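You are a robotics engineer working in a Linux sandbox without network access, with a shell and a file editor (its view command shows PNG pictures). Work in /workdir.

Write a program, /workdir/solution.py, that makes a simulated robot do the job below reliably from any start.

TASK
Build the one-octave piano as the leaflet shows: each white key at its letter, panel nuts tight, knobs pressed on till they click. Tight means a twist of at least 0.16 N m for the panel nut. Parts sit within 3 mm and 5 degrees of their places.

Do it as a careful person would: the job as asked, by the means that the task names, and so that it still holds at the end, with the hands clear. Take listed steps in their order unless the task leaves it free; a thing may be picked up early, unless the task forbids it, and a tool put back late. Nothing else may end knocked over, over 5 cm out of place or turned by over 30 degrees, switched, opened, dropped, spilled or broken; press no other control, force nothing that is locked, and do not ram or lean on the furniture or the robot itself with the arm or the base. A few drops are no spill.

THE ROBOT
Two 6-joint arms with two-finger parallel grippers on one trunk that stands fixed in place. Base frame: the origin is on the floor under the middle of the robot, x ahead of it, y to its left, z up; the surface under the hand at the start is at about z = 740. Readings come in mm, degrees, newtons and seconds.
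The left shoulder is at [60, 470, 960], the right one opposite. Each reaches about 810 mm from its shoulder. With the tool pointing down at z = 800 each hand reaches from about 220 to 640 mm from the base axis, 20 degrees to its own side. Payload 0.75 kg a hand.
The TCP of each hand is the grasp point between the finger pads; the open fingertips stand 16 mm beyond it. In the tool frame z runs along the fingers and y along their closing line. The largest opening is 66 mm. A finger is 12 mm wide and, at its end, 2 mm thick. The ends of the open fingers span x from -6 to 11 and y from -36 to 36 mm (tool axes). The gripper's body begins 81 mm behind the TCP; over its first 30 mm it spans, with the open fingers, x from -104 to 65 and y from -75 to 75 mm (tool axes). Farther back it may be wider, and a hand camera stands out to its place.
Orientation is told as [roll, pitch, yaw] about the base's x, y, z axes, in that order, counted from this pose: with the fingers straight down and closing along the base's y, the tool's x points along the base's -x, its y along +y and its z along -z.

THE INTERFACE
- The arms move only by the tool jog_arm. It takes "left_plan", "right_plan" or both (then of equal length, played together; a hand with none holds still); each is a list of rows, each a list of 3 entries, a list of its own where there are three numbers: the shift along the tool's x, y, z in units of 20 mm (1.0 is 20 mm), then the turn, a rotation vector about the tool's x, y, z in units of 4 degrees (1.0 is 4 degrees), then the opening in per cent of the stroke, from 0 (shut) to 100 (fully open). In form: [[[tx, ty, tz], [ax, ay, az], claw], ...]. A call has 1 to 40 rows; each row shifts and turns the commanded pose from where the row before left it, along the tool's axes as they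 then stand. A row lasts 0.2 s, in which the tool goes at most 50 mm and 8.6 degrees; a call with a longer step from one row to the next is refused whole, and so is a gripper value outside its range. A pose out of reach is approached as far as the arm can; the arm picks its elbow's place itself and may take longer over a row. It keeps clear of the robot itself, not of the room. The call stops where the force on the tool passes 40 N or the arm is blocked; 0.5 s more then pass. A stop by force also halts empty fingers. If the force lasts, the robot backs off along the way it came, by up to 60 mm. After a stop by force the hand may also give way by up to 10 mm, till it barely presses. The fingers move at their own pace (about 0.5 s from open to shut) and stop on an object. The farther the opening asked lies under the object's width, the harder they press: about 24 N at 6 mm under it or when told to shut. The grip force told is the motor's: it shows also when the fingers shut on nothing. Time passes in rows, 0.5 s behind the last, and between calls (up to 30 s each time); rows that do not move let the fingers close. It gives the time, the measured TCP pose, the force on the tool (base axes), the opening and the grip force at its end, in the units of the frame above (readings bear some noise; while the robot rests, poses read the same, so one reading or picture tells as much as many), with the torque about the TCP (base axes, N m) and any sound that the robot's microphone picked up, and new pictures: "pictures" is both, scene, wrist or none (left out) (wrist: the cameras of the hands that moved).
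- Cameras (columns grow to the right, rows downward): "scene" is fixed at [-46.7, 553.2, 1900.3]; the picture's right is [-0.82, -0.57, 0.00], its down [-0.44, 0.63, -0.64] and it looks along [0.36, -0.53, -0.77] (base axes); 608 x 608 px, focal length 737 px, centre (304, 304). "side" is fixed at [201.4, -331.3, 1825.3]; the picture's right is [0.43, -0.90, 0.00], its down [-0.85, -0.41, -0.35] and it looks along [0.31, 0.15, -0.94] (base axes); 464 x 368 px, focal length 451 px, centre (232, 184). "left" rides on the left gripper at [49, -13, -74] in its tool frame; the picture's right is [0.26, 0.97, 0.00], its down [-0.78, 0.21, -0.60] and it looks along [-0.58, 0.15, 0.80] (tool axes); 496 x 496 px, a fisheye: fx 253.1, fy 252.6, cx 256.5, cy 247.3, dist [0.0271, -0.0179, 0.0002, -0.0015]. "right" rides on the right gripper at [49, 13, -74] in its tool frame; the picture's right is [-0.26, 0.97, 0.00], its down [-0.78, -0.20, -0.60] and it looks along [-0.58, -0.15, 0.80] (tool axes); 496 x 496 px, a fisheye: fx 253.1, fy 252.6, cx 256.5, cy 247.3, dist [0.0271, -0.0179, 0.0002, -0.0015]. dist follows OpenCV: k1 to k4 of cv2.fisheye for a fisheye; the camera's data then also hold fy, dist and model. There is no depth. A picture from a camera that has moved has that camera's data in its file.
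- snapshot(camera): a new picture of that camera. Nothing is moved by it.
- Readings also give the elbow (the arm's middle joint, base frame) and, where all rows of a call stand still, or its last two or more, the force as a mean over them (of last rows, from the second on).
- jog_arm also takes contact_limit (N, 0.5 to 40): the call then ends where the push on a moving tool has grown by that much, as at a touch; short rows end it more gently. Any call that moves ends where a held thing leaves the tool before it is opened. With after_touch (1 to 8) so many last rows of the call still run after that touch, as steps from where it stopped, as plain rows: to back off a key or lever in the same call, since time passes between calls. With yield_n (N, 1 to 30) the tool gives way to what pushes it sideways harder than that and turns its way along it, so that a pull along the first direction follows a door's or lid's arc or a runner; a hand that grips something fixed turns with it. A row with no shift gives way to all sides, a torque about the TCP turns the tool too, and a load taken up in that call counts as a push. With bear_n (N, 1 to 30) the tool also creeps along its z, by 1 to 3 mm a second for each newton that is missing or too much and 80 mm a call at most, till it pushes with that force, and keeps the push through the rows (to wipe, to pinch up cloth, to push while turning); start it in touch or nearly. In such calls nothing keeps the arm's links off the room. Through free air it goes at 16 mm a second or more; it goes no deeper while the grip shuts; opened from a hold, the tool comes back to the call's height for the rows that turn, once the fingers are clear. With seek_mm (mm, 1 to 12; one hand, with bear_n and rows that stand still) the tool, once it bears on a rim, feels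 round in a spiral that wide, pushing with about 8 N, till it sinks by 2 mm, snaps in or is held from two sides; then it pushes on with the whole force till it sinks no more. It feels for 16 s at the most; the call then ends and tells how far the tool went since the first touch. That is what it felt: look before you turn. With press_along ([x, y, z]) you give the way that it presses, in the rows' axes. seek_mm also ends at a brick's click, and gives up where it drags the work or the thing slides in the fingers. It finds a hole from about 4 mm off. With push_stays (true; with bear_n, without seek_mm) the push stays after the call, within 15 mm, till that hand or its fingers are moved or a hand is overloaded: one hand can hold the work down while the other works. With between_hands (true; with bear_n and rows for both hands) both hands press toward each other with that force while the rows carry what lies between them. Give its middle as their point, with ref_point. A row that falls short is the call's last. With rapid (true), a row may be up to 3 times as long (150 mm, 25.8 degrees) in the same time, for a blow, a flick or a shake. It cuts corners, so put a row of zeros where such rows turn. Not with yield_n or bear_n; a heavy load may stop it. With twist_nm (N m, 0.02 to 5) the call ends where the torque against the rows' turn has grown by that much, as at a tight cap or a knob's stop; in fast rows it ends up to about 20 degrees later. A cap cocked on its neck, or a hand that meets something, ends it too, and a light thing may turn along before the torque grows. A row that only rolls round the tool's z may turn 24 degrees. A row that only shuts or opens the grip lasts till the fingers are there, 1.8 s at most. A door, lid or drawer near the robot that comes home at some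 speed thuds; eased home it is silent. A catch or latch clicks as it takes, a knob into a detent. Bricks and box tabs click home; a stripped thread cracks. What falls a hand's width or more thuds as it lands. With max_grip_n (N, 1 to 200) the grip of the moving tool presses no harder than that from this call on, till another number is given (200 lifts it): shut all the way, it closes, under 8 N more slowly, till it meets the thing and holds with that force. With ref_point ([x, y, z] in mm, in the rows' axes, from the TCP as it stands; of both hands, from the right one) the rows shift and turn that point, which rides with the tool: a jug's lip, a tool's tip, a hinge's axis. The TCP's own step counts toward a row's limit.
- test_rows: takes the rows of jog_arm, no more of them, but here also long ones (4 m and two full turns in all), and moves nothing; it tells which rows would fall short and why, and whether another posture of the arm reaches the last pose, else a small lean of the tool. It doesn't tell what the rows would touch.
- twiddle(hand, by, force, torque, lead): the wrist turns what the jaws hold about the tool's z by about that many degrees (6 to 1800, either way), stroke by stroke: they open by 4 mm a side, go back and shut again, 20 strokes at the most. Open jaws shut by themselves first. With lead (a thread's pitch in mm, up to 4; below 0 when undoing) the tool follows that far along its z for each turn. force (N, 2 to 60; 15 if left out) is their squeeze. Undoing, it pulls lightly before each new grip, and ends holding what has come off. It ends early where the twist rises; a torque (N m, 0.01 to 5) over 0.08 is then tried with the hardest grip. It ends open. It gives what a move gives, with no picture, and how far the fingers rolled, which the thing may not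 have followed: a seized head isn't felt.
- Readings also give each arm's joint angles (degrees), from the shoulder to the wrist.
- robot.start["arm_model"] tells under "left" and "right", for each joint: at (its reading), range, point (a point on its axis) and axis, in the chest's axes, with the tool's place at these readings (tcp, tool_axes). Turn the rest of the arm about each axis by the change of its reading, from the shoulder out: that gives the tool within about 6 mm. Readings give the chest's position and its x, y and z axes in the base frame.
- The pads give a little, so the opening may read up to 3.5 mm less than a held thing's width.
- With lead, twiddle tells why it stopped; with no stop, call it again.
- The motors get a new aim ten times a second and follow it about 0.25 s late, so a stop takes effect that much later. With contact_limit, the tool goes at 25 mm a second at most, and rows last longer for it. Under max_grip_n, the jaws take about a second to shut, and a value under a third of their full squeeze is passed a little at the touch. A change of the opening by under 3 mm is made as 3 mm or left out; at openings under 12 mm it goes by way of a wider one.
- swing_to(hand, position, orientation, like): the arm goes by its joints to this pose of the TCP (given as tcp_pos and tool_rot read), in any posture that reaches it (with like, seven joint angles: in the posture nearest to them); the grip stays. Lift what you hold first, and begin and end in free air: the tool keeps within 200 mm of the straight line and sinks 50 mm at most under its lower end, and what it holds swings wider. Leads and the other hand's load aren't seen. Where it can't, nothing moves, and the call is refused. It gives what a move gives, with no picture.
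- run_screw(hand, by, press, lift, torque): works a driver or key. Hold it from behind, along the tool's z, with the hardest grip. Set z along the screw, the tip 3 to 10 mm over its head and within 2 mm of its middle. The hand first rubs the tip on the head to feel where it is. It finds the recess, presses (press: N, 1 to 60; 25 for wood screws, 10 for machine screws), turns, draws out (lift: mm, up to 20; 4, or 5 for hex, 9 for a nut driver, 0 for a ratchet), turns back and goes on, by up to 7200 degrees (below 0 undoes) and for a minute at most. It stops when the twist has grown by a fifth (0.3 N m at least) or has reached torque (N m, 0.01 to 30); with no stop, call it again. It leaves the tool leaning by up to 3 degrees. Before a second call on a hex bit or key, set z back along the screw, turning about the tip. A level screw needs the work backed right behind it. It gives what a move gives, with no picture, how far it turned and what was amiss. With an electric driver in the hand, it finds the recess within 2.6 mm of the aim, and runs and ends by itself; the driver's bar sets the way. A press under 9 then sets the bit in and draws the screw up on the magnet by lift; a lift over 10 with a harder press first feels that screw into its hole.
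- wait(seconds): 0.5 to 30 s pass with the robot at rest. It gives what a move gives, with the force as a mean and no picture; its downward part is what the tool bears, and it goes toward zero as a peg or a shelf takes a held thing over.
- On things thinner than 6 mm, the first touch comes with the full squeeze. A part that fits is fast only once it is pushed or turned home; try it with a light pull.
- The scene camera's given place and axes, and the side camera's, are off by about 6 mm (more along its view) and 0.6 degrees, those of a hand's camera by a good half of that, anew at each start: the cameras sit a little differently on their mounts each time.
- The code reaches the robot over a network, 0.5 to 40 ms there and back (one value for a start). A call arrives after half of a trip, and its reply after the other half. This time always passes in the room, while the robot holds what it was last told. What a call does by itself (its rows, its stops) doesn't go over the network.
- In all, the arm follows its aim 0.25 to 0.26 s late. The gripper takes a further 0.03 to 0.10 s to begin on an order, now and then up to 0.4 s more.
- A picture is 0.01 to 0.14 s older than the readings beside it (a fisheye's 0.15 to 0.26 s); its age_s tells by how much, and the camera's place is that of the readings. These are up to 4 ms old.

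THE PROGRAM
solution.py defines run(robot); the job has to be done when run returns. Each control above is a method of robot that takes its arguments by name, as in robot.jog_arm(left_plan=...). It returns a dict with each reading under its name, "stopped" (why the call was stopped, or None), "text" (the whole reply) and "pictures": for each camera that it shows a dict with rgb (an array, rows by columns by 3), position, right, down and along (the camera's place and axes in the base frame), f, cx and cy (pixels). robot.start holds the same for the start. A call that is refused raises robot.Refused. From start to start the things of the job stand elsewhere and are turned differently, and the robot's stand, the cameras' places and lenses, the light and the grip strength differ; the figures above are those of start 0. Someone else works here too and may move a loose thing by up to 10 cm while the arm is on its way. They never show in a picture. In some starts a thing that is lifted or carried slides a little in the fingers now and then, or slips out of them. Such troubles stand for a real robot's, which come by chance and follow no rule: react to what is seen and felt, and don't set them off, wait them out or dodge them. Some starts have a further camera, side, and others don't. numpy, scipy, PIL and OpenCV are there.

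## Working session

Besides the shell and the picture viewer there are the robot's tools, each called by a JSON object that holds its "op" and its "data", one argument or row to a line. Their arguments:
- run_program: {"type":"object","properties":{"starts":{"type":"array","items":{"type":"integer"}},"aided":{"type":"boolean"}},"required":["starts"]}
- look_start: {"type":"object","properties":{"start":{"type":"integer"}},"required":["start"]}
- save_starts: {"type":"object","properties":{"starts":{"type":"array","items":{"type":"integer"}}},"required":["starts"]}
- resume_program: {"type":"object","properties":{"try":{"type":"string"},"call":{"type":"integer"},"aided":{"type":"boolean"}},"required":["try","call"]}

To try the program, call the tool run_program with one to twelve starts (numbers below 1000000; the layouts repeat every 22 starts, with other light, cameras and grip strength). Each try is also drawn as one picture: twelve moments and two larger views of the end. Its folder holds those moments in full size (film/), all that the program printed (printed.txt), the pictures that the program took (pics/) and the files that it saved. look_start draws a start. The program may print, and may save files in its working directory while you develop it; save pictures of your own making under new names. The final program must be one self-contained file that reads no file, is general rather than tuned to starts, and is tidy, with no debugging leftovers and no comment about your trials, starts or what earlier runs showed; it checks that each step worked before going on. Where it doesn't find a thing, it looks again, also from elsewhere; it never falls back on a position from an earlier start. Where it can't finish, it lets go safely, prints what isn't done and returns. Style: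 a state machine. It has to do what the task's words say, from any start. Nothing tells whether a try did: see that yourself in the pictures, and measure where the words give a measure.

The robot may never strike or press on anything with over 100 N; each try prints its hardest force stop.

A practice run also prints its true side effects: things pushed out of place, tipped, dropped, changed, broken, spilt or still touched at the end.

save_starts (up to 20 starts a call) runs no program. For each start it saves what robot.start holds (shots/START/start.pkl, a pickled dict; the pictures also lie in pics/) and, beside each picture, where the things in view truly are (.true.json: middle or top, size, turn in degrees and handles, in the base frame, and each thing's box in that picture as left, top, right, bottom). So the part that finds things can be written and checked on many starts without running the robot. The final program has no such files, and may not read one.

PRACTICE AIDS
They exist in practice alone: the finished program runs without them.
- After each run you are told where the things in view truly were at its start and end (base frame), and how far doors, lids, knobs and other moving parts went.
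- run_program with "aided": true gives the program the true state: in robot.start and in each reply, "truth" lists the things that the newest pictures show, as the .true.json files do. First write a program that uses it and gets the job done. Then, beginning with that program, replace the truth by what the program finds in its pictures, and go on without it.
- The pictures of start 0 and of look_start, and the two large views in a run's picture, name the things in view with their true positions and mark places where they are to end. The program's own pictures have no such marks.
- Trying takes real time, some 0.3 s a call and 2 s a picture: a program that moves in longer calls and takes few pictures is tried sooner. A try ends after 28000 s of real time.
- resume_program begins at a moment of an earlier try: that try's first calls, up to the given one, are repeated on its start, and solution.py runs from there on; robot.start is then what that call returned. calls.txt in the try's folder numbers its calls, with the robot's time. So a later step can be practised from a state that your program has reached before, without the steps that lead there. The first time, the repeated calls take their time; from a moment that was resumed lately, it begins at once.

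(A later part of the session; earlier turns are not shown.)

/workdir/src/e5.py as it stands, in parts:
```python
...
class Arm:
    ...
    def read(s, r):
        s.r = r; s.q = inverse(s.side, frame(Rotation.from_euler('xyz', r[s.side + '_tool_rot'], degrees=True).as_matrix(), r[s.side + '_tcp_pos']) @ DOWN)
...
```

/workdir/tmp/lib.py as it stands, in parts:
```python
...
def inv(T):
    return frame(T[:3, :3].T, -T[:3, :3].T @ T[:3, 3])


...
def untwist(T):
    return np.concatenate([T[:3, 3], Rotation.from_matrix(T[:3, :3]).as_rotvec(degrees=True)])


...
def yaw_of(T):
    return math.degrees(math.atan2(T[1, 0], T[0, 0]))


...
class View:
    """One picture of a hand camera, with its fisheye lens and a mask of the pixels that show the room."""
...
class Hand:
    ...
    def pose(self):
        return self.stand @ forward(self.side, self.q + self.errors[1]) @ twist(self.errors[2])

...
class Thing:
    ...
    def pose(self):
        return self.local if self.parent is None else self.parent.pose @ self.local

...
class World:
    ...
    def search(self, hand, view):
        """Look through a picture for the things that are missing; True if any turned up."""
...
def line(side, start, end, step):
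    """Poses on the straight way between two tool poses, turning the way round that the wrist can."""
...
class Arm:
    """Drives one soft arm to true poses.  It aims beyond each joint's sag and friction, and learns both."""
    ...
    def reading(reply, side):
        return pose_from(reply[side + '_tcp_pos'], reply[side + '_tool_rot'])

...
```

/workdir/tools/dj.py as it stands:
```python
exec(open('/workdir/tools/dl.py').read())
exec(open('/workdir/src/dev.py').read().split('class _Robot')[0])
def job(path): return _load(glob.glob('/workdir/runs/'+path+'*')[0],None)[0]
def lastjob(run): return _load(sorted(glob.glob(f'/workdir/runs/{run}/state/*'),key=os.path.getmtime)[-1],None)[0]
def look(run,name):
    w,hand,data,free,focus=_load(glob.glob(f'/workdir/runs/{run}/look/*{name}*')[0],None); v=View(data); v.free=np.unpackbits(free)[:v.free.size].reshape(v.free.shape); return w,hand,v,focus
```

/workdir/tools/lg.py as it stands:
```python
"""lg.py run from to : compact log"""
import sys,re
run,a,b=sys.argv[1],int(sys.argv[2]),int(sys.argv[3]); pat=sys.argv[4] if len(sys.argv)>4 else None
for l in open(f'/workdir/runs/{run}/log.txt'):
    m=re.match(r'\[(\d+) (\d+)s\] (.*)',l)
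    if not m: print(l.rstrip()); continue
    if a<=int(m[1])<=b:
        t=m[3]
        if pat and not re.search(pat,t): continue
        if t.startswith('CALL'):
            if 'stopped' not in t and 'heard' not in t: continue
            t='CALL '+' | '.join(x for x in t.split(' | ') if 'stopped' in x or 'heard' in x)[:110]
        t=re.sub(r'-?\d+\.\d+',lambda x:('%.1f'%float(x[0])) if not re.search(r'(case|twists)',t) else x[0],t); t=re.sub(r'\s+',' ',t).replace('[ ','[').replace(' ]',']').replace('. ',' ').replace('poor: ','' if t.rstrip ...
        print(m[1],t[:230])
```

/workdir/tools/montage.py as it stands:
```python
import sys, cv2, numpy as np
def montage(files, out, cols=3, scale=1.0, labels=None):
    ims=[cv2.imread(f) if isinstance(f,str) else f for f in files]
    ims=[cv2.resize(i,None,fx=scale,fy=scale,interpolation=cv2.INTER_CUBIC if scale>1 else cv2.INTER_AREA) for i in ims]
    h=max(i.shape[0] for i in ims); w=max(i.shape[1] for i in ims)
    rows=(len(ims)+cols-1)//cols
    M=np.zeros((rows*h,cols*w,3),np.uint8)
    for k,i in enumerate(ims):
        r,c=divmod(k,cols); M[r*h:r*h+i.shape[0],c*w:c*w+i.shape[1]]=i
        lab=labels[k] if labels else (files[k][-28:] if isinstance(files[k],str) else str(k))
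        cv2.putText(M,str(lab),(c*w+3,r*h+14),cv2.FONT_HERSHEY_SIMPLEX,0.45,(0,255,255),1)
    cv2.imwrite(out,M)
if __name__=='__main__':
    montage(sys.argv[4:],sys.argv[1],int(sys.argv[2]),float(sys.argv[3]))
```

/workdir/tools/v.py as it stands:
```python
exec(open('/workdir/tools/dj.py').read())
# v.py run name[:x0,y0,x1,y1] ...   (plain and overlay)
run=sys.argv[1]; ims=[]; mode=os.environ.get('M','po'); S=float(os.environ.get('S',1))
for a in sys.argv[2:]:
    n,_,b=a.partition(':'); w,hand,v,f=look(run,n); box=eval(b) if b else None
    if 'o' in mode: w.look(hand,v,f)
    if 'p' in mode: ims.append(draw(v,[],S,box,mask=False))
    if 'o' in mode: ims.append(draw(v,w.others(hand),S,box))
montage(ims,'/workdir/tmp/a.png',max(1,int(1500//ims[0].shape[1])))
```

```bash
cd /workdir; for s in 0 4 5; do echo == $s; grep -B4 "did not get down" runs/025_start$s/log.txt | grep -E "PICK|PULL|down \[|look" | cut -c1-150 | head -14; done; python - <<'EOF'
import re,glob,numpy as np
D=[]
for f in glob.glob('/workdir/runs/025_*/log.txt'):
    for l in open(f):
        m=re.search(r'down \[(.*)\]',l)
        if m: D.append(list(map(float,m[1].split())))
D=np.array(D); print(len(D),D.mean(0),D.std(0),np.percentile(np.abs(D),[50,90,97],axis=0))
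EOF
```

```text
== 0
[173 358s] PICK key F right tip [-5.06  3.    7.44] lean 5 head -90 span 13 open 25 
[176 365s] look 0176_054 r 0.1s jump 0.4 case 0.62/220 key F 0.77/124 poor: 
[180 371s]    down [-2.9  -0.21 -2.42]
[473 887s] PICK black key 3 left tip [0.   8.   3.44] lean 5 head -90 span 12 open 24 [390.  50.]
[475 898s] look 0475_123 l 0.1s jump 0.6 case 0.36/11 black key 3 0.64/102 poor: 
[479 903s]    down [-1.73 -2.08 -2.45]
[843 1578s] look 0843_185 r 0.2s jump 0.9 case 0.69/437 left nut 0.58/54 poor: black key 1 0.13/23
[846 1582s] look 0846_186 r 0.5s jump 0.9 case 0.66/846 left nut 0.51/61 poor: black key 1 0.34/19
[850 1587s]    down [-1.15  2.75  3.83]
[854 1594s] look 0854_188 r 0.3s jump 0.3 case 0.68/863 left nut 0.52/57 poor: 
[855 1596s] look 0855_189 r 0.2s jump 0.3 case 0.65/751 left nut 0.49/56 poor: 
[859 1601s]    down [-0.7   0.69  3.24]
[877 1628s] look 0877_195 r 0.3s jump 0.3 case 0.64/476 left nut 0.64/58 poor: 
[878 1631s] look 0878_196 r 0.2s jump 0.8 case 0.67/762 left nut 0.53/64 poor: black key 2 0.34/25
== 4
[52 131s] look 0052_021 r 0.2s jump 0.3 case 0.62/786 case 0.62/786 poor: 
[52 131s] PULL key C tip [-25.    79.    37.71] from [ 508.83 -174.74] -99 to [ 433.69 -165.68] -95
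[53 139s] look 0053_022 r 0.2s jump 0.8 case 0.58/825 case 0.58/825 poor: 
[57 145s]    down [ 4.32 -1.43 -1.98]
[59 149s] look 0059_023 r 0.2s jump 0.4 case 0.52/808  poor: 
[59 149s] PULL key C tip [-25.    79.    37.71] from [ 509.18 -174.8 ] -99 to [ 434.04 -165.7 ] -95
[60 153s] look 0060_024 r 0.1s jump 0.4 case 0.57/798 case 0.57/798 poor: 
[64 159s]    down [ 4.67 -1.51 -1.41]
[66 163s] look 0066_025 r 0.2s jump 0.3 case 0.54/810  poor: 
[66 163s] PULL key C tip [-25.    79.    37.71] from [ 509.28 -174.92] -99 to [ 434.15 -165.8 ] -95
[67 168s] look 0067_026 r 0.1s jump 0.4 case 0.57/801 case 0.57/801 poor: 
[71 173s]    down [ 3.36 -2.53  1.05]
[73 177s] look 0073_027 r 0.2s jump 0.3 case 0.54/796  poor: 
[73 177s] PULL key C tip [-25.    79.    37.71] from [ 509.38 -174.97] -99 to [ 434.25 -165.84] -95
== 5
[868 1561s] PICK right nut right tip [0.   0.   5.29] lean -15 head -90 span 23 open 35 [ 490. -500.]
[871 1571s] look 0871_210 r 0.1s jump 0.9 case 0.65/44 right nut 0.61/45 poor: 
[875 1576s]    down [ 1.24 -3.94 -1.82]
[877 1580s] look 0877_211 r 0.1s jump 1.8 case 0.27/5  poor: 
[877 1580s] PICK right nut right tip [0.   0.   5.29] lean -15 head -90 span 23 open 35 [ 490. -500.]
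[878 1582s] look 0878_212 r 0.1s jump 0.5 case 0.68/48 right nut 0.61/49 poor: 
[882 1588s]    down [ 1.77 -3.36 -1.3 ]
180 [ 0.00166667  0.08366667 -0.11477778] [1.0234628  2.34232456 1.23540747] [[0.42   0.375  0.41  ]
 [1.11   1.332  1.337 ]
 [3.1898 2.6686 3.0106]]
```

```bash
cd /workdir; python tools/lg.py 025_start6 17 110 | grep -v "^[0-9]*  h " | cut -c1-170
```

```text
17 look 0017_008 l 0.3s jump 0.0 case 0.00/0 
17 look 0017_009 l 0.3s jump 0.0 case 0.00/0 
17 look 0017_010 l 0.3s jump 0.0 case 0.00/0 
17 look 0017_011 l 0.3s jump 0.0 case 0.00/0 
17 look 0017_012 l 0.3s jump 0.0 case 0.00/0 
17 look 0017_013 l 0.3s jump 0.0 case 0.00/0 
18 look 0018_014 l 0.3s jump 0.0 case 0.00/0 
19 look 0019_015 l 2.1s jump 0.0 case 0.00/0 
20 look 0020_016 l 0.3s jump 0.0 case 0.00/0 
21 look 0021_017 l 0.2s jump 0.0 case 0.00/0 
22 look 0022_018 l 0.3s jump 0.0 case 0.00/0 
23 look 0023_019 l 0.3s jump 0.0 case 0.00/0 
25 look 0025_020 r 0.3s jump 0.0 case 0.00/0 
26 look 0026_021 r 2.9s jump 4.1 case 0.77/331 +case +contact board +key C +yellow knob 
27 look 0027_022 r 3.0s jump 1.6 case 0.42/151 +key G +key F +key B +black key 1 +left nut +right nut poor:yellow knob 0.00/27
28 look 0028_023 r 1.8s jump 0.5 case 0.00/0 +black key 2 +red knob poor:key C 0.17/115,left nut 0.00/35,right nut 0.12/38
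29 look 0029_024 r 2.1s jump 1.0 case 0.00/0 poor:key G 0.10/96,red knob 0.00/30,yellow knob 0.00/26
30 look 0030_025 r 1.6s jump 0.4 case 0.00/0 -key G +key B key B=>key E poor:key E 0.15/34,right nut 0.00/30
31 look 0031_026 r 2.0s jump 0.4 case 0.08/17 -key E +key G +top panel -right nut -yellow knob poor:contact board 0.05/33,key B 0.31/85,left nut 0.00/28,red knob 0.00/17
31 PULL contact board tip [70 -79.9 13.2] from [614.5 -106.8] -84 to [595 -159.5] -78
32 look 0032_027 r 1.5s jump 2.0 case 0.61/295 case 0.61/295 -key C -red knob poor:key F 0.10/33,key B 0.12/37,black key 1 0.04/45,top panel 0.07/122
36  down [0.5 -0.3 0.5]
44 look 0044_028 r 2.9s jump 0.7 case 0.68/629 case 0.68/629 -key B +yellow knob 
44 PICK contact board right tip [15 8.9 4.3] lean 15 head 0 span 12 open 24 
45 look 0045_029 r 1.8s jump 2.2 case 0.49/506 contact board 0.65/251 -top panel 
49  down [-1.0 -0.9 -2.0]
51 FIT contact board 
52 look 0052_030 r 1.6s jump 0.0 case 0.53/366 contact board 0.47/142 
52  in hand [1.0 0.0 0.9 -0.1 2.1 -0.1] to seat [-10.2 -6.1 22.4 2.2 -3.1 0.0]
54 look 0054_031 r 1.4s jump 0.5 case 0.50/384 contact board 0.55/136 
54  in hand [-1.3 1.5 -3.2 -0.8 2.2 0.6] to seat [-1.3 0.3 20.2 0.3 -0.5 -0.4]
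58 look 0058_032 r 1.3s jump 0.5 case 0.46/342 contact board 0.33/137 poor:contact board 0.33/137
58  in hand [-1.3 1.5 -3.4 -0.6 1.4 0.7] to seat [-2.0 3.0 15.2 0.5 1.3 -0.5]
58  sockets [-2.0 3.6 16.6 -2.1 2.4 13.5]
59 look 0059_033 r 1.4s jump 0.2 case 0.52/356 contact board 0.47/136 
59  in hand [-1.3 1.5 -3.4 -0.6 0.3 0.7] to seat [1.0 -1.5 16.0 1.7 -0.5 -0.1]
61 look 0061_034 r 1.4s jump 0.2 case 0.55/358 contact board 0.47/137 
61  in hand [-1.4 1.5 -3.5 -0.6 -0.8 0.8] to seat [0.1 0.4 15.5 1.0 0.3 0.1]
65 look 0065_035 r 1.4s jump 0.3 case 0.58/364 contact board 0.39/139 
65  in hand [-1.5 1.5 -3.8 -0.6 -1.4 0.9] to seat [-1.0 3.6 15.0 0.6 1.0 -0.7]
65  sockets [-1.1 4.4 16.1 -1.2 2.9 13.7]
66 look 0066_036 r 1.4s jump 0.1 case 0.59/382 contact board 0.45/141 
66  in hand [-1.6 1.5 -4.1 -0.6 -2.5 0.9] to seat [1.3 -1.1 15.3 2.0 -0.6 -0.5]
68 look 0068_037 r 1.4s jump 0.3 case 0.62/369 contact board 0.44/141 
68  in hand [-1.7 1.5 -4.3 -0.6 -3.1 0.9] to seat [0.4 0.9 15.8 1.2 0.1 -0.2]
72 look 0072_038 r 1.4s jump 0.2 case 0.63/366 contact board 0.38/141 
72  in hand [-1.8 1.5 -4.6 -0.6 -3.5 1.0] to seat [-0.8 3.6 15.4 0.9 0.8 -0.5]
72  sockets [-0.8 4.2 16.3 -0.9 3.0 14.2]
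73 look 0073_039 r 1.4s jump 0.2 case 0.61/372 contact board 0.43/144 
73  in hand [-1.9 1.4 -4.7 -0.6 -4.3 1.0] to seat [1.0 -1.6 15.7 2.1 -0.8 -0.4]
75 look 0075_040 r 1.4s jump 0.1 case 0.64/365 contact board 0.47/141 
75  in hand [-2.0 1.5 -5.0 -0.7 -4.8 1.1] to seat [0.3 -0.2 16.3 1.2 -0.2 0.1]
79 look 0079_041 r 1.3s jump 0.3 case 0.64/370 contact board 0.39/142 
79  in hand [-2.1 1.5 -5.2 -0.7 -5.3 1.1] to seat [-1.2 3.6 15.9 0.6 1.0 -0.4]
79  sockets [-1.3 4.1 17 -1.3 3.1 14.6]
80 look 0080_042 r 1.4s jump 0.2 case 0.63/380 contact board 0.46/141 
80  in hand [-2.2 1.5 -5.5 -0.7 -6 1.1] to seat [0.3 -1.2 15.9 2.1 -0.8 0.0]
80  TROUBLE it does not go onto its pins
80 RECOVER contact board 
81 look 0081_043 r 1.4s jump 0.2 case 0.63/423 contact board 0.43/142 
81  in hand [-2.2 1.5 -5.6 -0.8 -6.2 1.1] to seat [0.9 -4.2 28.5 1.0 -0.9 0.4]
81 SET_DOWN contact board 
82 look 0082_044 r 1.5s jump 0.0 case 0.27/241 contact board 0.72/151 poor:case 0.27/241
82  in hand [-2.0 0.2 -0.1 -3.9 -10.1 0.7] to seat [-3.7 -102.8 11.4 -3.2 3.9 -2.1]
88 PICK contact board right tip [0 8.9 4.3] lean -15 head 180 span 12 open 24 
90 look 0090_045 r 1.8s jump 1.0 case 0.33/165 contact board 0.73/258 -left nut poor:case 0.33/165
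94  down [1.5 1.3 0.4]
96 FIT contact board 
99 look 0099_046 r 1.6s jump 0.7 case 0.65/512 contact board 0.57/162 
99  in hand [-1.4 -0.4 0.7 -0.6 2.4 1.0] to seat [-1.1 -3.2 23.5 2.5 1.5 -1.1]
101 look 0101_047 r 1.5s jump 0.5 case 0.66/504 contact board 0.60/160 
101  in hand [0.5 -0.6 1.1 0.7 4.2 0.7] to seat [-2.1 0.6 16.6 -0.2 1.1 0.4]
105 look 0105_048 r 1.5s jump 0.1 case 0.67/491 contact board 0.63/154 
105  in hand [2.5 -0.4 0.2 0.9 8.3 0.7] to seat [-4.2 2.1 11.8 0.2 4.4 0.3]
105  sockets [-3.9 1.8 17.0 -4.3 2.5 6.4]
106 look 0106_049 r 1.5s jump 0.5 case 0.67/491 contact board 0.61/152 
106  in hand [2.6 -0.4 0.0 1.2 9.8 0.8] to seat [0.0 -1.1 18.9 2.2 0.1 -0.2]
108 look 0108_050 r 1.3s jump 0.2 case 0.67/455 contact board 0.65/150 
108  in hand [2.8 -0.4 -0.0 1.2 9.9 0.8] to seat [1.3 -1.6 11.3 0.9 -0.6 -0.0]
```

```bash
cd /workdir; python tools/lg.py 025_start6 0 16; cat tools/dl.py; cat > tmp/t.py <<'EOF'
exec(open('/workdir/tools/dj.py').read())
for s in range(8):
    j=lastjob(f'025_start{s}')
    for sd in ('right','left'):
        st=pickle.load(open(f'/workdir/shots/{s}/start.pkl','rb'))
        told=inv(Arm.reading(st,sd))@View(st['pictures'][sd]).told
        h=j.world.hands[sd]; print(s,sd,untwist(inv(told)@h.mount).round(1),h.errors[0].round(1),h.errors[1].round(1))
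EOF
python tmp/t.py; M=p S=0.75 python tools/v.py 025_start6 _001 _002 _003 _004 _005 _006 _007 _008
```

```text
0 SURVEY contact board 
10 look 0010_001 r 0.3s jump 0.0 case 0.00/0 
10 look 0010_002 r 2.5s jump 0.0 case 0.00/0 
10 look 0010_003 r 0.3s jump 0.0 case 0.00/0 
10 look 0010_004 r 0.3s jump 0.0 case 0.00/0 
10 look 0010_005 r 0.3s jump 0.0 case 0.00/0 
10 look 0010_006 r 0.3s jump 0.0 case 0.00/0 
10 look 0010_007 r 0.3s jump 0.0 case 0.00/0 
import glob, pickle, sys, time, json, os
os.environ.setdefault('OPENBLAS_NUM_THREADS','1')
_src=''.join(open(f).read() for f in sorted(glob.glob('/workdir/lib/*.py')))
open('/workdir/tmp/lib.py','w').write(_src)
exec(compile(_src,'/workdir/tmp/lib.py','exec'))
np.set_printoptions(suppress=True,linewidth=220,precision=2)
sys.path.insert(0,'/workdir/tools')
from montage import montage
def truth(start):
    T={}
    for f in sorted(glob.glob(f'/workdir/shots/{start%22}/pics/*.true.json'),key=lambda f:'scene' not in f):
        for t in json.load(open(f))['things']: T.setdefault((t['name'],tuple(t['centre'])),t)
    return list(T.values())
def draw(view, scene, S=1, box=None, gamma=0.7, mask=True):
    im=(255*(np.clip(view.rgb[:,:,::-1],0,255)/255)**gamma).astype(np.uint8)
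    im=cv2.resize(im,None,fx=S,fy=S,interpolation=cv2.INTER_CUBIC)
    if mask:
        m=cv2.resize(view.free,None,fx=S,fy=S,interpolation=cv2.INTER_NEAREST); cs,_=cv2.findContours(m,cv2.RETR_LIST,cv2.CHAIN_APPROX_NONE); cv2.drawContours(im,cs,-1,(255,120,0),1)
    if scene:
      pr=Probes(view,scene,range(len(scene)),1,4)
      if len(pr.uv):
        sh,w=pr.nearest(np.zeros(len(pr.uv)),3.0); q=w/(pr.strength+1e-9)*(1+(sh/1.8)**2)**2
        for uv,s,w,st in zip(pr.uv,sh,q,pr.strength):
            if st<0.05: continue
            c=(0,255,0) if (w>0.3 and abs(s)<0.6) else (0,255,255) if (w>.3 and abs(s)<1.3) else (0,0,255) if w>0.3 else (255,0,255)
            p=((uv+.5)*S-.5)
            cv2.circle(im,(int(round(p[0]*8)),int(round(p[1]*8))),4 if S<2 else 7,c,-1,cv2.LINE_AA,3)
    if box is not None: im=im[int(box[1]*S):int(box[3]*S),int(box[0]*S):int(box[2]*S)]
    return im
0 right [ 0.6 -0.6 -3.8  0.1 -0.2  0.2] [-0.8  2.2  0.3  0.1 -0.   0. ] [-0.5 -0.  -0.2  2.2  1.5 -0.7]
0 left [-1.6 -0.6 -2.2 -0.   0.3 -0.2] [-2.1  8.2  1.8 -0.  -0.2  0. ] [ 1.   0.1  0.1 -3.   1.6 -1.3]
1 right [-2.1 -2.5  1.9 -0.1  0.1 -0.1] [ 1.4 -4.2  0.3 -0.1 -0.1  0. ] [ 0.5 -0.2  0.2  1.4 -1.4  0.4]
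1 left [-1.3 -4.6  5.9  0.1  0.5 -0.1] [-13.2  -0.7   3.   -0.    0.3   0. ] [ 0.9 -0.2  0.  -0.  -1.3  1.1]
2 right [-3.9  0.6  1.6  0.3 -0.3  0.2] [-7.6  5.2  1.6 -0.1  0.2  0. ] [-0.7 -0.2  0.1 -1.6  0.6 -2. ]
2 left [-5.9 -1.2  1.8  0.4 -0.2  0.3] [ 8.2  5.6  0.9 -0.  -0.1  0. ] [-1.1  0.1 -0.1 -0.3 -0.3 -0.3]
3 right [ 3.3  0.5 -6.2  0.  -0.3 -0.1] [-5.3 -7.5  2.  -0.1  0.   0. ] [ 0.6  0.2 -0.4 -1.7 -1.7 -1.6]
3 left [-2.  -4.4  2.7  0.2  0.5 -0.2] [ 3.4 -6.9  1.5 -0.2 -0.2  0. ] [ 0.1  0.2  0.1 -0.2  0.6  3.4]
4 right [-0.7 -1.  -4.2  0.2  0.2 -0.1] [-7.7  6.5  1.4 -0.3  0.2  0. ] [-0.5 -0.2 -0.1 -3.   2.  -2.1]
4 left [ 4.3  1.7  3.  -0.2  0.6 -0.1] [15.2  4.6 -0.7 -0.3  0.3  0. ] [-1.8  0.  -0.9  2.   3.1 -2.3]
5 right [ 0.6  0.9  2.2 -0.8  0.2  0.1] [-10.3  11.8   1.6  -0.2   0.3   0. ] [-1.2 -0.4  0.2 -2.9  1.8 -0.1]
5 left [-2.5  1.1  4.3 -0.2  0.3  0.4] [13.3  7.3  1.2  0.4 -0.2  0. ] [-2.4  0.1 -0.1  1.7 -0.6 -2.1]
6 right [ 2.   0.4 -0.4 -0.   0.1  0.2] [ 5.3 -7.9  2.4  0.   0.8  0. ] [ 0.7 -0.9  0.7  0.8 -0.1  0.8]
6 left [-5.9  2.4 -2.2 -0.   0.6  0. ] [0. 0. 0. 0. 0. 0.] [0. 0. 0. 0. 0. 0.]
7 right [ 2.4  3.1  6.8 -0.5 -0.   0.1] [-15.1   8.7   1.   -0.2  -0.1   0. ] [-1.7 -0.   0.  -1.8 -1.4 -4.2]
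7 left [ 1.1 -0.3  9.5  0.  -0.2 -0.2] [17.8  9.   0.5  0.1 -0.   0. ] [-1.4 -0.2 -0.2 -2.  -1.7 -1.8]
```

View /workdir/tmp/a.png

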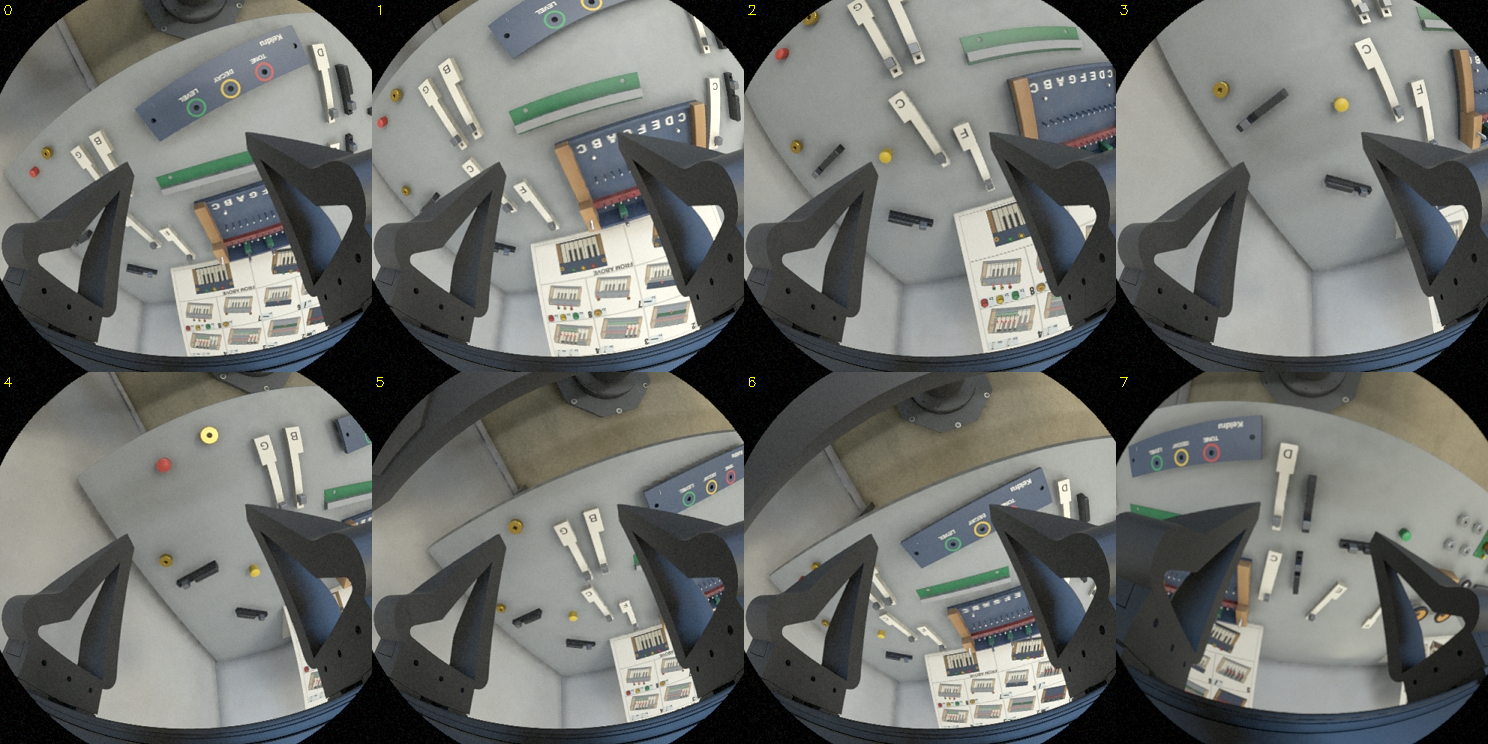

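```bash
cd /workdir; M=o S=1 python tools/v.py 025_start6 _021 _022 _023 _024 _026 _030; cat > tmp/t.py <<'EOF'
exec(open('/workdir/tools/dj.py').read())
for n in ('_021','_022','_023','_024'):
    w,h,v,f=look('025_start6',n); w.look(h,v,f); print(n,h.q.round(0),h.errors.round(1).tolist(),w.case.pose[:3,3],yaw_of(w.case.pose), [(t.part.name,t.pose[:2,3].round(0).tolist()) for t in w.things[1:] if t.found])
EOF
python tmp/t.py
```

```text
_021 [32. 35. 72.  0. 74. 92.] [[-0.9, -2.9, 0.1, 0.1, -0.0, 0.0], [-0.3, -0.1, 0.1, 0.8, 0.2, -0.7], [-0.1, -0.1, -0.0, -0.0, 0.0, -0.0]] [ 613.45 -102.36  740.  ] -83.16883332860317 [('contact board', [493.0, -184.0]), ('key C', [593.0, -361.0]), ('yellow knob', [613.0, -424.0])]
_022 [16. 33. 75. -1. 72. 76.] [[0.8, -2.9, -0.1, 0.1, -0.2, 0.0], [-0.2, -0.2, 0.2, 1.0, 0.3, -0.4], [0.2, 0.1, -0.1, -0.1, 0.1, -0.0]] [ 614.49 -106.9   739.96] -83.55516870571438 [('contact board', [475.0, -190.0]), ('key C', [593.0, -362.0]), ('key G', [426.0, -385.0]), ('key F', [640.0, -300.0]), ('key B', [417.0, -341.0]), ('black key 1', [572.0, -537.0]), ('left nut', [523.0, -580.0]), ('right nut', [348.0, -462.0]), ('yellow knob', [612.0, -425.0])]
_023 [-1. 33. 74. -1. 73. 60.] [[0.9, -2.7, -0.0, 0.0, -0.2, 0.0], [-0.2, -0.2, 0.2, 1.0, 0.4, -0.5], [0.1, 0.0, -0.2, 0.0, 0.1, -0.0]] [ 614.5  -106.86  739.96] -83.53867224079178 [('contact board', [475.0, -190.0]), ('key C', [593.0, -362.0]), ('key G', [426.0, -385.0]), ('key F', [640.0, -300.0]), ('key B', [417.0, -341.0]), ('black key 1', [553.0, -541.0]), ('black key 2', [714.0, -444.0]), ('left nut', [523.0, -580.0]), ('right nut', [348.0, -462.0]), ('red knob', [349.0, -534.0]), ('yellow knob', [574.0, -434.0])]
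_024 [ -1.   0. 124.  -1.  55.  60.] [[0.5, -3.0, 1.0, -0.0, -0.1, 0.0], [-0.2, -0.0, 0.1, 1.0, 0.3, -0.4], [-0.0, -0.1, -0.3, 0.0, 0.0, 0.0]] [ 614.52 -106.81  739.97] -83.55274808944083 [('contact board', [475.0, -190.0]), ('key C', [554.0, -347.0]), ('key G', [426.0, -385.0]), ('key F', [640.0, -300.0]), ('key B', [404.0, -357.0]), ('black key 1', [553.0, -541.0]), ('black key 2', [714.0, -444.0]), ('left nut', [523.0, -580.0]), ('right nut', [327.0, -442.0]), ('red knob', [349.0, -534.0]), ('yellow knob', [574.0, -434.0])]
```

View /workdir/tmp/a.png

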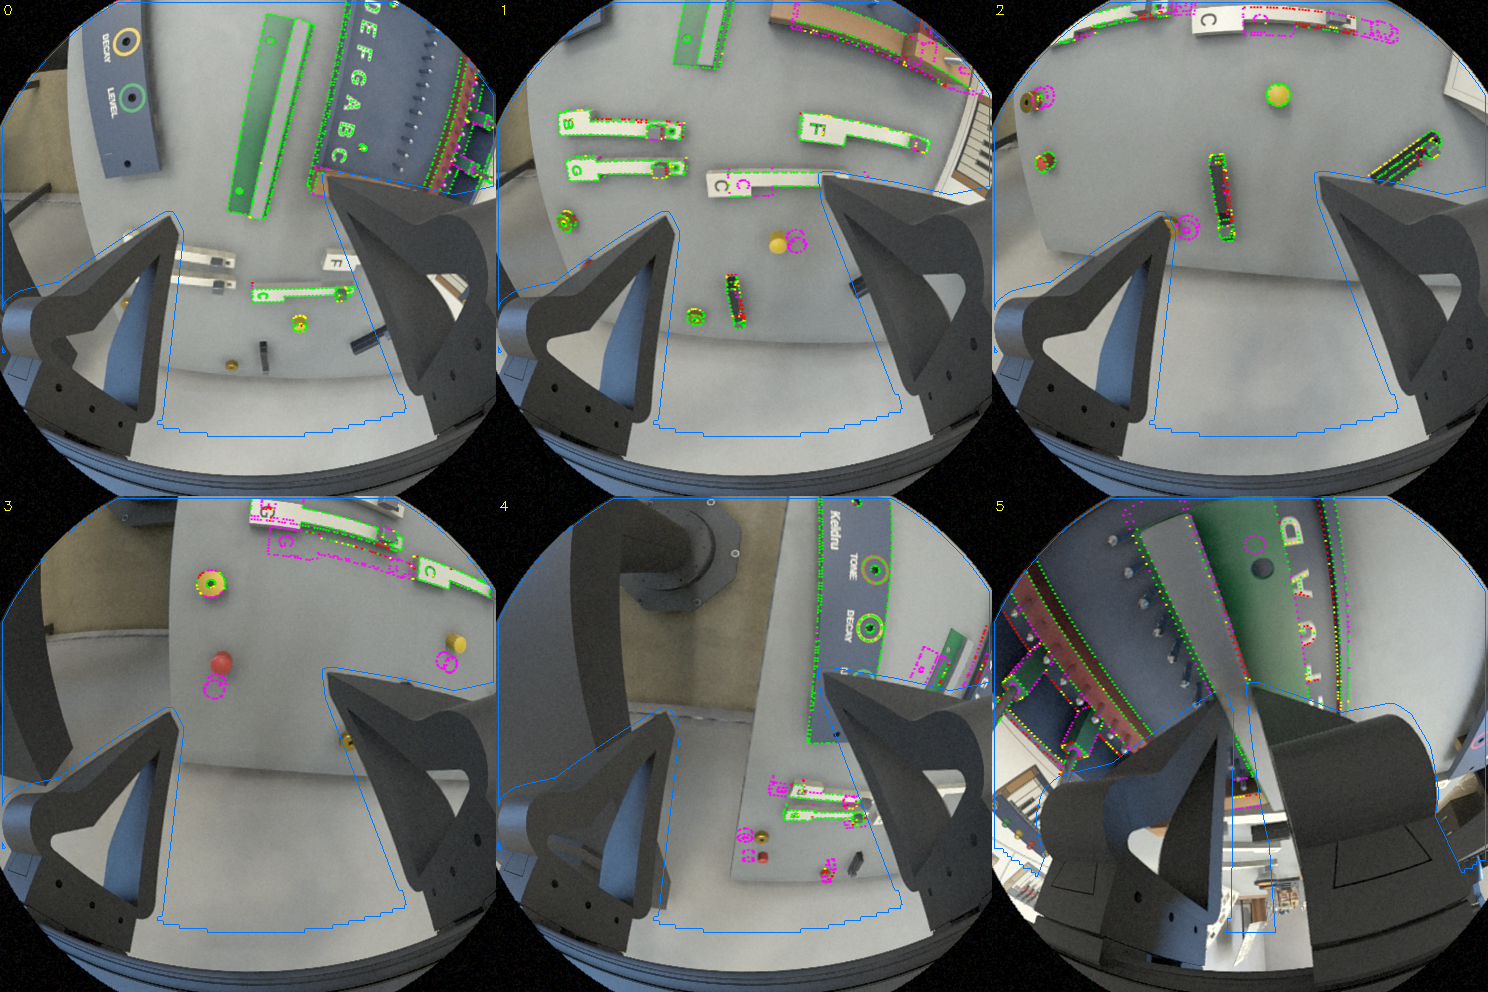

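```bash
cd /workdir; cat > tools/mv.py <<'EOF'
exec(open('/workdir/tools/dj.py').read())
run,a,b=sys.argv[1],int(sys.argv[2]),int(sys.argv[3])
for n,clock,side,q0,aims,q,target,sag,fr,state,F,gap in pickle.load(open(f'/workdir/runs/{run}/moves.pkl','rb')):
    if a<=n<=b: print(n,state,len(aims),'q',q.round(1),'aim-q',(aims[-1]-q).round(2),'short',None if target is None else (target-q).round(2),'sag',sag[:3].round(2),fr[:3].round(2),F)
EOF
python tools/mv.py 025_start4 53 57; echo; python tools/mv.py 025_start5 871 875; echo; python tools/mv.py 025_start0 176 180;  echo; python tools/mv.py 025_start0 475 479; python tools/lg.py 025_start0 700 850 | cut -c1-140 | grep -v "^[0-9]*  h " | tail -90
```

```text
53 PULL 23 q [ 23.4  55.1  48.2  21.5  65.6 118.7] aim-q [ 0.   -2.46  0.06  0.11 -0.39  0.23] short [ 0.18 -0.66  0.   -0.07 -0.17  0.19] sag [-0.03 -1.1  -0.33] [0.15 0.7  0.38] [10.6, 3.7, -1.9]
54 PULL 5 q [ 24.3  53.7  53.7  20.4  58.5 117.7] aim-q [ 0.04 -0.66 -0.16 -0.02  0.03  0.09] short [ 0.03 -0.2  -0.22 -0.18  0.28  0.27] sag [ 0.   -1.21 -0.33] [0.13 0.74 0.38] [2.2, 0.8, 2.3]
55 PULL 2 q [ 24.1  54.7  53.   20.9  58.7 117.3] aim-q [-0.14 -0.25 -1.29  0.22  0.46  0.19] short [-0.01  0.27 -0.56  0.11  0.4   0.3 ] sag [ 0.   -1.24 -0.37] [0.13 0.73 0.37] [-7.4, -2.9, 1.5]
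56 PULL 2 q [ 24.1  56.3  51.4  21.3  59.4 117.6] aim-q [-0.36 -0.19 -1.15  0.53  0.47 -0.17] short [-0.22  0.17 -0.08  0.35  0.16 -0.33] sag [-0.   -1.13 -0.6 ] [0.14 0.77 0.47] [-7.8, -2.3, 2.0]
57 PULL 2 q [ 23.9  57.3  50.4  22.4  60.1 117.5] aim-q [-0.53  0.18 -1.46  0.11  0.69 -0.25] short [-0.28  0.46 -0.35 -0.24  0.33 -0.32] sag [-0.08 -1.07 -0.63] [0.17 0.8  0.48] [-4.0, -0.6, 2.1]

871 PICK 33 q [-13.8  20.9 116.9 -19.5  38.2 -87.2] aim-q [ 0.16 -1.69  0.25 -0.55 -0.29  0.41] short [ 0.34  0.06  1.11 -0.43 -0.64  0.25] sag [-0.01 -0.76 -1.41] [0.17 0.99 0.55] [4.7, -1.7, -1.9]
872 PICK 6 q [-12.4  23.5 119.3 -25.8  33.2 -79.5] aim-q [ 0.19 -0.3  -0.37 -0.42  0.12  0.45] short [ 0.13 -0.54  0.64 -0.19 -0.12  0.03] sag [ 0.05 -0.75 -1.31] [0.15 0.99 0.6 ] [-2.1, 0.7, 1.3]
873 PICK 2 q [-12.5  25.1 119.3 -25.7  32.4 -79.7] aim-q [-0.26 -0.32 -0.56  0.35  0.12 -0.23] short [-0.16 -0.43  0.15  0.29 -0.1  -0.46] sag [ 0.05 -0.84 -1.31] [0.15 0.95 0.6 ] [-1.6, -0.2, 2.1]
874 PICK 2 q [-13.   26.4 117.5 -24.2  32.3 -81.5] aim-q [-0.11 -0.28 -0.54 -0.3  -0.4   0.51] short [ 0.08 -0.13  1.34 -0.52 -0.58  0.56] sag [-0.02 -1.02 -1.25] [0.18 0.87 0.63] [-3.0, 1.6, 2.0]
875 PICK 2 q [-13.2  27.4 117.8 -23.6  31.6 -82.1] aim-q [-0.21 -0.13 -0.03  0.01 -0.05  0.09] short [-0.05  0.08  0.47  0.03 -0.04 -0.12] sag [ 0.01 -1.06 -1.05] [0.16 0.85 0.54] [0.9, -0.1, 1.3]

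176 PICK 15 q [19.  52.6 55.5 -3.2 65.5 11.9] aim-q [ 0.17 -0.15 -0.68 -0.08  0.56  0.03] short [ 0.16 -0.12  0.02 -0.13  0.4   0.06] sag [ 0.01 -0.97 -1.2 ] [0.15 0.94 0.51] [1.6, 0.5, 1.3]
177 PICK 6 q [19.8 52.5 60.  -5.5 60.  13.3] aim-q [ 0.07 -0.47 -0.78 -0.04  0.03  0.33] short [ 0.06 -0.42 -0.09 -0.07 -0.23  0.35] sag [ 0.01 -0.99 -1.2 ] [0.15 0.93 0.51] [-6.6, -2.2, 1.5]
178 PICK 2 q [19.7 54.1 57.6 -5.  60.4 13. ] aim-q [-0.22 -0.65 -0.52  0.38 -0.24 -0.18] short [-0.08 -0.49  1.2   0.15 -0.47  0.12] sag [ 0.01 -1.06 -1.22] [0.15 0.9  0.5 ] [-5.7, -1.8, 1.4]
179 PICK 2 q [19.3 55.3 57.2 -4.2 60.6 12.5] aim-q [-0.12 -0.63 -0.56  0.36 -0.05 -0.14] short [ 0.07 -0.18  0.4   0.05 -0.24  0.08] sag [-0.02 -1.27 -0.96] [0.17 0.82 0.39] [-7.4, -2.7, 1.1]
180 PICK 2 q [19.1 56.5 55.4 -3.3 61.6 11.9] aim-q [-0.07 -0.66 -0.48  0.23  0.07 -0.02] short [ 0.1  -0.17  0.87 -0.1  -0.47  0.19] sag [-0.01 -1.3  -0.96] [0.16 0.8  0.39] [-3.3, -0.6, 1.4]

475 PICK 21 q [-44.   50.7  60.2   6.2  63.6 -34.7] aim-q [ 0.14 -0.16 -1.36 -0.01  0.44  0.08] short [ 0.23 -0.01 -0.31 -0.17  0.16  0.22] sag [ 0.01 -0.75 -0.71] [0.11 0.6  0.35] [-4.9, 4.9, 1.1]
476 PICK 6 q [-42.9  50.6  63.9   3.9  57.9 -33. ] aim-q [-0.03 -0.25 -0.5   0.06  0.13  0.03] short [-0.09 -0.11 -0.06  0.01  0.02  0.01] sag [ 0.05 -0.75 -0.76] [0.09 0.6  0.37] [-0.9, 1.6, 2.0]
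477 PICK 2 q [-43.   52.1  62.7   4.4  58.4 -33.3] aim-q [-0.26 -0.26 -0.94  0.37 -0.05 -0.34] short [-0.22 -0.09  0.19  0.25 -0.38 -0.26] sag [ 0.05 -0.77 -0.76] [0.09 0.59 0.37] [-4.7, 5.3, 0.9]
478 PICK 2 q [-43.4  53.9  60.9   5.4  58.7 -34.1] aim-q [-0.31 -0.61 -0.16  0.29 -0.32 -0.22] short [-0.14 -0.38  0.86  0.02 -0.35  0.01] sag [-0.04 -0.8  -0.68] [0.13 0.58 0.34] [-5.2, 4.4, 1.2]
479 PICK 2 q [-43.9  54.4  60.6   6.4  58.7 -34.6] aim-q [-0.06 -0.15 -0.75  0.01  0.43 -0.24] short [ 0.17  0.26 -0.01 -0.26  0.4  -0.02] sag [-0.09 -0.93 -0.49] [0.15 0.52 0.25] [-1.5, 1.3, 1.8]
702 SCREW left nut 
703 look 0703_167 r 0.2s jump 0.3 case 0.51/396 left nut 0.57/59 
703  nut [-0 -0.0 4.6] miss [-0.4 -2.7 -5.2]
706  centred [1.2 -0.2 -0.0]
710 SCREW left nut 
711 look 0711_168 r 0.2s jump 0.3 case 0.52/398 left nut 0.55/66 
711  nut [-0.0 -0.0 4.0] miss [-1.5 -1.1 -1.4]
714  centred [0.1 -0.8 -0.5]
718 SCREW left nut 
719 look 0719_169 r 0.2s jump 0.9 case 0.53/392 left nut 0.52/67 
719  nut [0 -0.0 3.2] miss [-0.7 -1.5 -2.3]
722  centred [0.1 0.6 -0.9]
726 SCREW left nut 
727 look 0727_170 r 0.2s jump 0.3 case 0.51/388 left nut 0.51/61 
727  nut [-0.0 -0.0 2.5] miss [-0.6 -0.6 -1.1]
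730  centred [-0.9 0.3 -0.1]
734 SCREW left nut 
735 look 0735_171 r 0.2s jump 0.7 case 0.52/393 left nut 0.54/59 
735  nut [-0.0 -0.0 1.8] miss [-0.9 0.1 -1.2]
738  centred [0.1 0.6 -0.0]
740 CALL stopped in row 30 (right hand): the torque grew by the amount asked; the commanded pose is now the measured on
750  twists [0.17, 0.24, 0.26, 0.25, 0.24, 0.21, 0.13, 0.07, 0.08, 0.16]
752 SCREW left nut 
753 look 0753_172 r 0.2s jump 0.5 case 0.54/365 left nut 0.59/53 
753  nut [0.0 -0.0 1.1] miss [-2.5 -5.4 -5.9]
756  centred [2.5 -3.2 -9.1]
757  TROUBLE the fingers shut to 0.0 mm
757 RECOVER left nut 
759 look 0759_173 r 0.3s jump 0.4 case 0.63/700 
759 CHECK left nut 
761 look 0761_174 r 0.2s jump 0.3 case 0.64/569 left nut 0.67/49 poor:black key 1 0.21/30
761  seated [0.0 -0.1 0.9 0.0 0.0 0.] 0.7/49
764 look 0764_175 r 0.3s jump 0.5 case 0.66/772 left nut 0.47/57 
768  down [0.5 0.2 1.9]
768 SCREW left nut 
769 look 0769_176 r 0.2s jump 0.4 case 0.50/413 left nut 0.52/61 
769  nut [0.0 -0.1 0.9] miss [-0.2 0.6 3.0]
772  centred [-1.1 -0.3 1.4]
774 CALL stopped in row 11 (right hand): the held thing left the tool; the commanded pose is now the measured one
776 SCREW left nut 
777 look 0777_177 r 0.3s jump 2.0 case 0.55/427 left nut 0.66/41 
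777  nut [-0.8 -0.3 0.7] miss [13.1 15.3 -3.4]
780  centred [1.3 -3.0 -6.5]
782 CALL stopped in row 6 (right hand): the held thing left the tool; the commanded pose is now the measured one
784 SCREW left nut 
785 look 0785_178 r 0.4s jump 1.5 case 0.57/421 left nut 0.62/53 
785  nut [-0.9 -0.4 0.5] miss [12.1 7.5 -10.8]
788  centred [-0.6 -0.4 -2.6]
790 CALL stopped in row 3 (right hand): the torque grew by the amount asked; the commanded pose is now the measured one
800  twists [0.22, 0.24, 0.24, 0.21, 0.05, 0.06, 0.07, 0.1, 0.16, 0.21]
802 SCREW left nut 
803 look 0803_179 r 0.4s jump 0.5 case 0.55/422 left nut 0.63/56 
803  nut [-0.6 -0.5 0.4] miss [4.1 3.6 -4.6]
806  centred [-1.1 -0.5 -0.4]
808 CALL stopped in row 10 (right hand): the held thing left the tool; the commanded pose is now the measured one
810 SCREW left nut 
811 look 0811_180 r 0.8s jump 2.7 case 0.51/429 left nut 0.48/46 
811  nut [-0.1 -0.0 0.4] miss [13.2 15.1 -2.6]
814  centred [1.5 -1.8 -1.2]
816 CALL stopped in row 8 (right hand): the torque grew by the amount asked; the commanded pose is now the measured one
818 SCREW left nut 
819 look 0819_181 r 0.3s jump 1.1 case 0.55/414 left nut 0.64/46 
819  nut [-0.7 -0.6 0.3] miss [9.3 8.1 -3.1]
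822  centred [0.5 -0.3 0.0]
824 CALL stopped in row 8 (right hand): the torque grew by the amount asked; the commanded pose is now the measured one
826 SCREW left nut 
827 look 0827_182 r 0.4s jump 2.8 case 0.55/419 left nut 0.68/56 
827  nut [-0.9 -0.8 -0.2] miss [8.1 6.6 -2.2]
830  centred [-0.7 -1.1 0.9]
832 CALL stopped in row 13 (right hand): the held thing left the tool; the commanded pose is now the measured one
834 SCREW left nut 
835 look 0835_183 r 0.8s jump 0.5 case 0.55/470 left nut 0.52/14 poor:black key 1 0.24/20
835  nut [-0.1 -0.0 0.5] miss [12.1 26.2 -2.9]
838  centred [2.3 -1.0 -14.8]
839  TROUBLE the fingers shut to 0.0 mm
839 RECOVER left nut 
841 look 0841_184 r 0.3s jump 0.3 case 0.70/674 
841 CHECK left nut 
843 look 0843_185 r 0.2s jump 0.9 case 0.69/437 left nut 0.58/54 poor:black key 1 0.13/23
843  seated [-0.1 -0.1 0.4 0.1 -0.1 0.] 0.6/54
846 look 0846_186 r 0.5s jump 0.9 case 0.66/846 left nut 0.51/61 poor:black key 1 0.34/19
850  down [-1.1 2.8 3.8]
850  TROUBLE the fingers did not get down round the left nut
850 RECOVER left nut 
```

```bash
cd /workdir; cat tools/plot.py; cat > tmp/t.py <<'EOF'
exec(open('/workdir/tools/dj.py').read())
im=np.full((8*150,1500,3),255,np.uint8)
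col=dict(PICK=(0,0,0),FIT=(255,0,0),SCREW=(0,0,255),PULL=(0,160,0),PRESS=(255,0,255))
for s in range(8):
    M=[m for m in pickle.load(open(f'/workdir/runs/025_start{s}/moves.pkl','rb')) if m[2]=='right']
    y0=s*150+10
    for v in (0,-.5,-1,-1.5,-2): cv2.line(im,(0,int(y0-v*60)),(1500,int(y0-v*60)),(220,220,220),1)
    for m in M:
        x=int(m[0]*1.35); c=col.get(m[9],(0,200,200))
        cv2.circle(im,(x,int(y0-m[7][1]*60)),1,c,-1); cv2.circle(im,(x,int(y0-m[7][2]*60)),2,c,1)
cv2.imwrite('/workdir/tmp/a.png',im)
EOF
python tmp/t.py
```

```text
import cv2,numpy as np
def plot(series,w=480,h=330,title=''):
    im=np.full((h,w,3),255,np.uint8); X=np.concatenate([s[0] for s in series]); Y=np.concatenate([s[1] for s in series])
    x0,x1,y0,y1=X.min(),X.max()+1e-9,Y.min(),Y.max()+1e-9; f=lambda x,y:(int(35+(x-x0)/(x1-x0)*(w-45)),int(h-20-(y-y0)/(y1-y0)*(h-35)))
    for v in np.linspace(0,1,5):
        cv2.line(im,f(x0,y0+v*(y1-y0)),f(x1,y0+v*(y1-y0)),(225,225,225)); cv2.putText(im,'%.2f'%(y0+v*(y1-y0)),(0,f(x0,y0+v*(y1-y0))[1]),0,.35,0); cv2.putText(im,'%.2f'%(x0+v*(x1-x0)),(f(x0+v*(x1-x0),0)[0]-14,h-5),0,.35,0)
    for (x,y),c in zip(series,[(200,0,0),(0,0,220),(0,150,0),(0,140,200),(150,0,150),(0,0,0)]):
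        p=[f(*v) for v in zip(x,y)]; cv2.polylines(im,[np.array(p)],False,c,1,cv2.LINE_AA)
        for q in p: cv2.circle(im,q,2,c,-1)
    cv2.putText(im,title,(50,14),0,.45,0); return im
```

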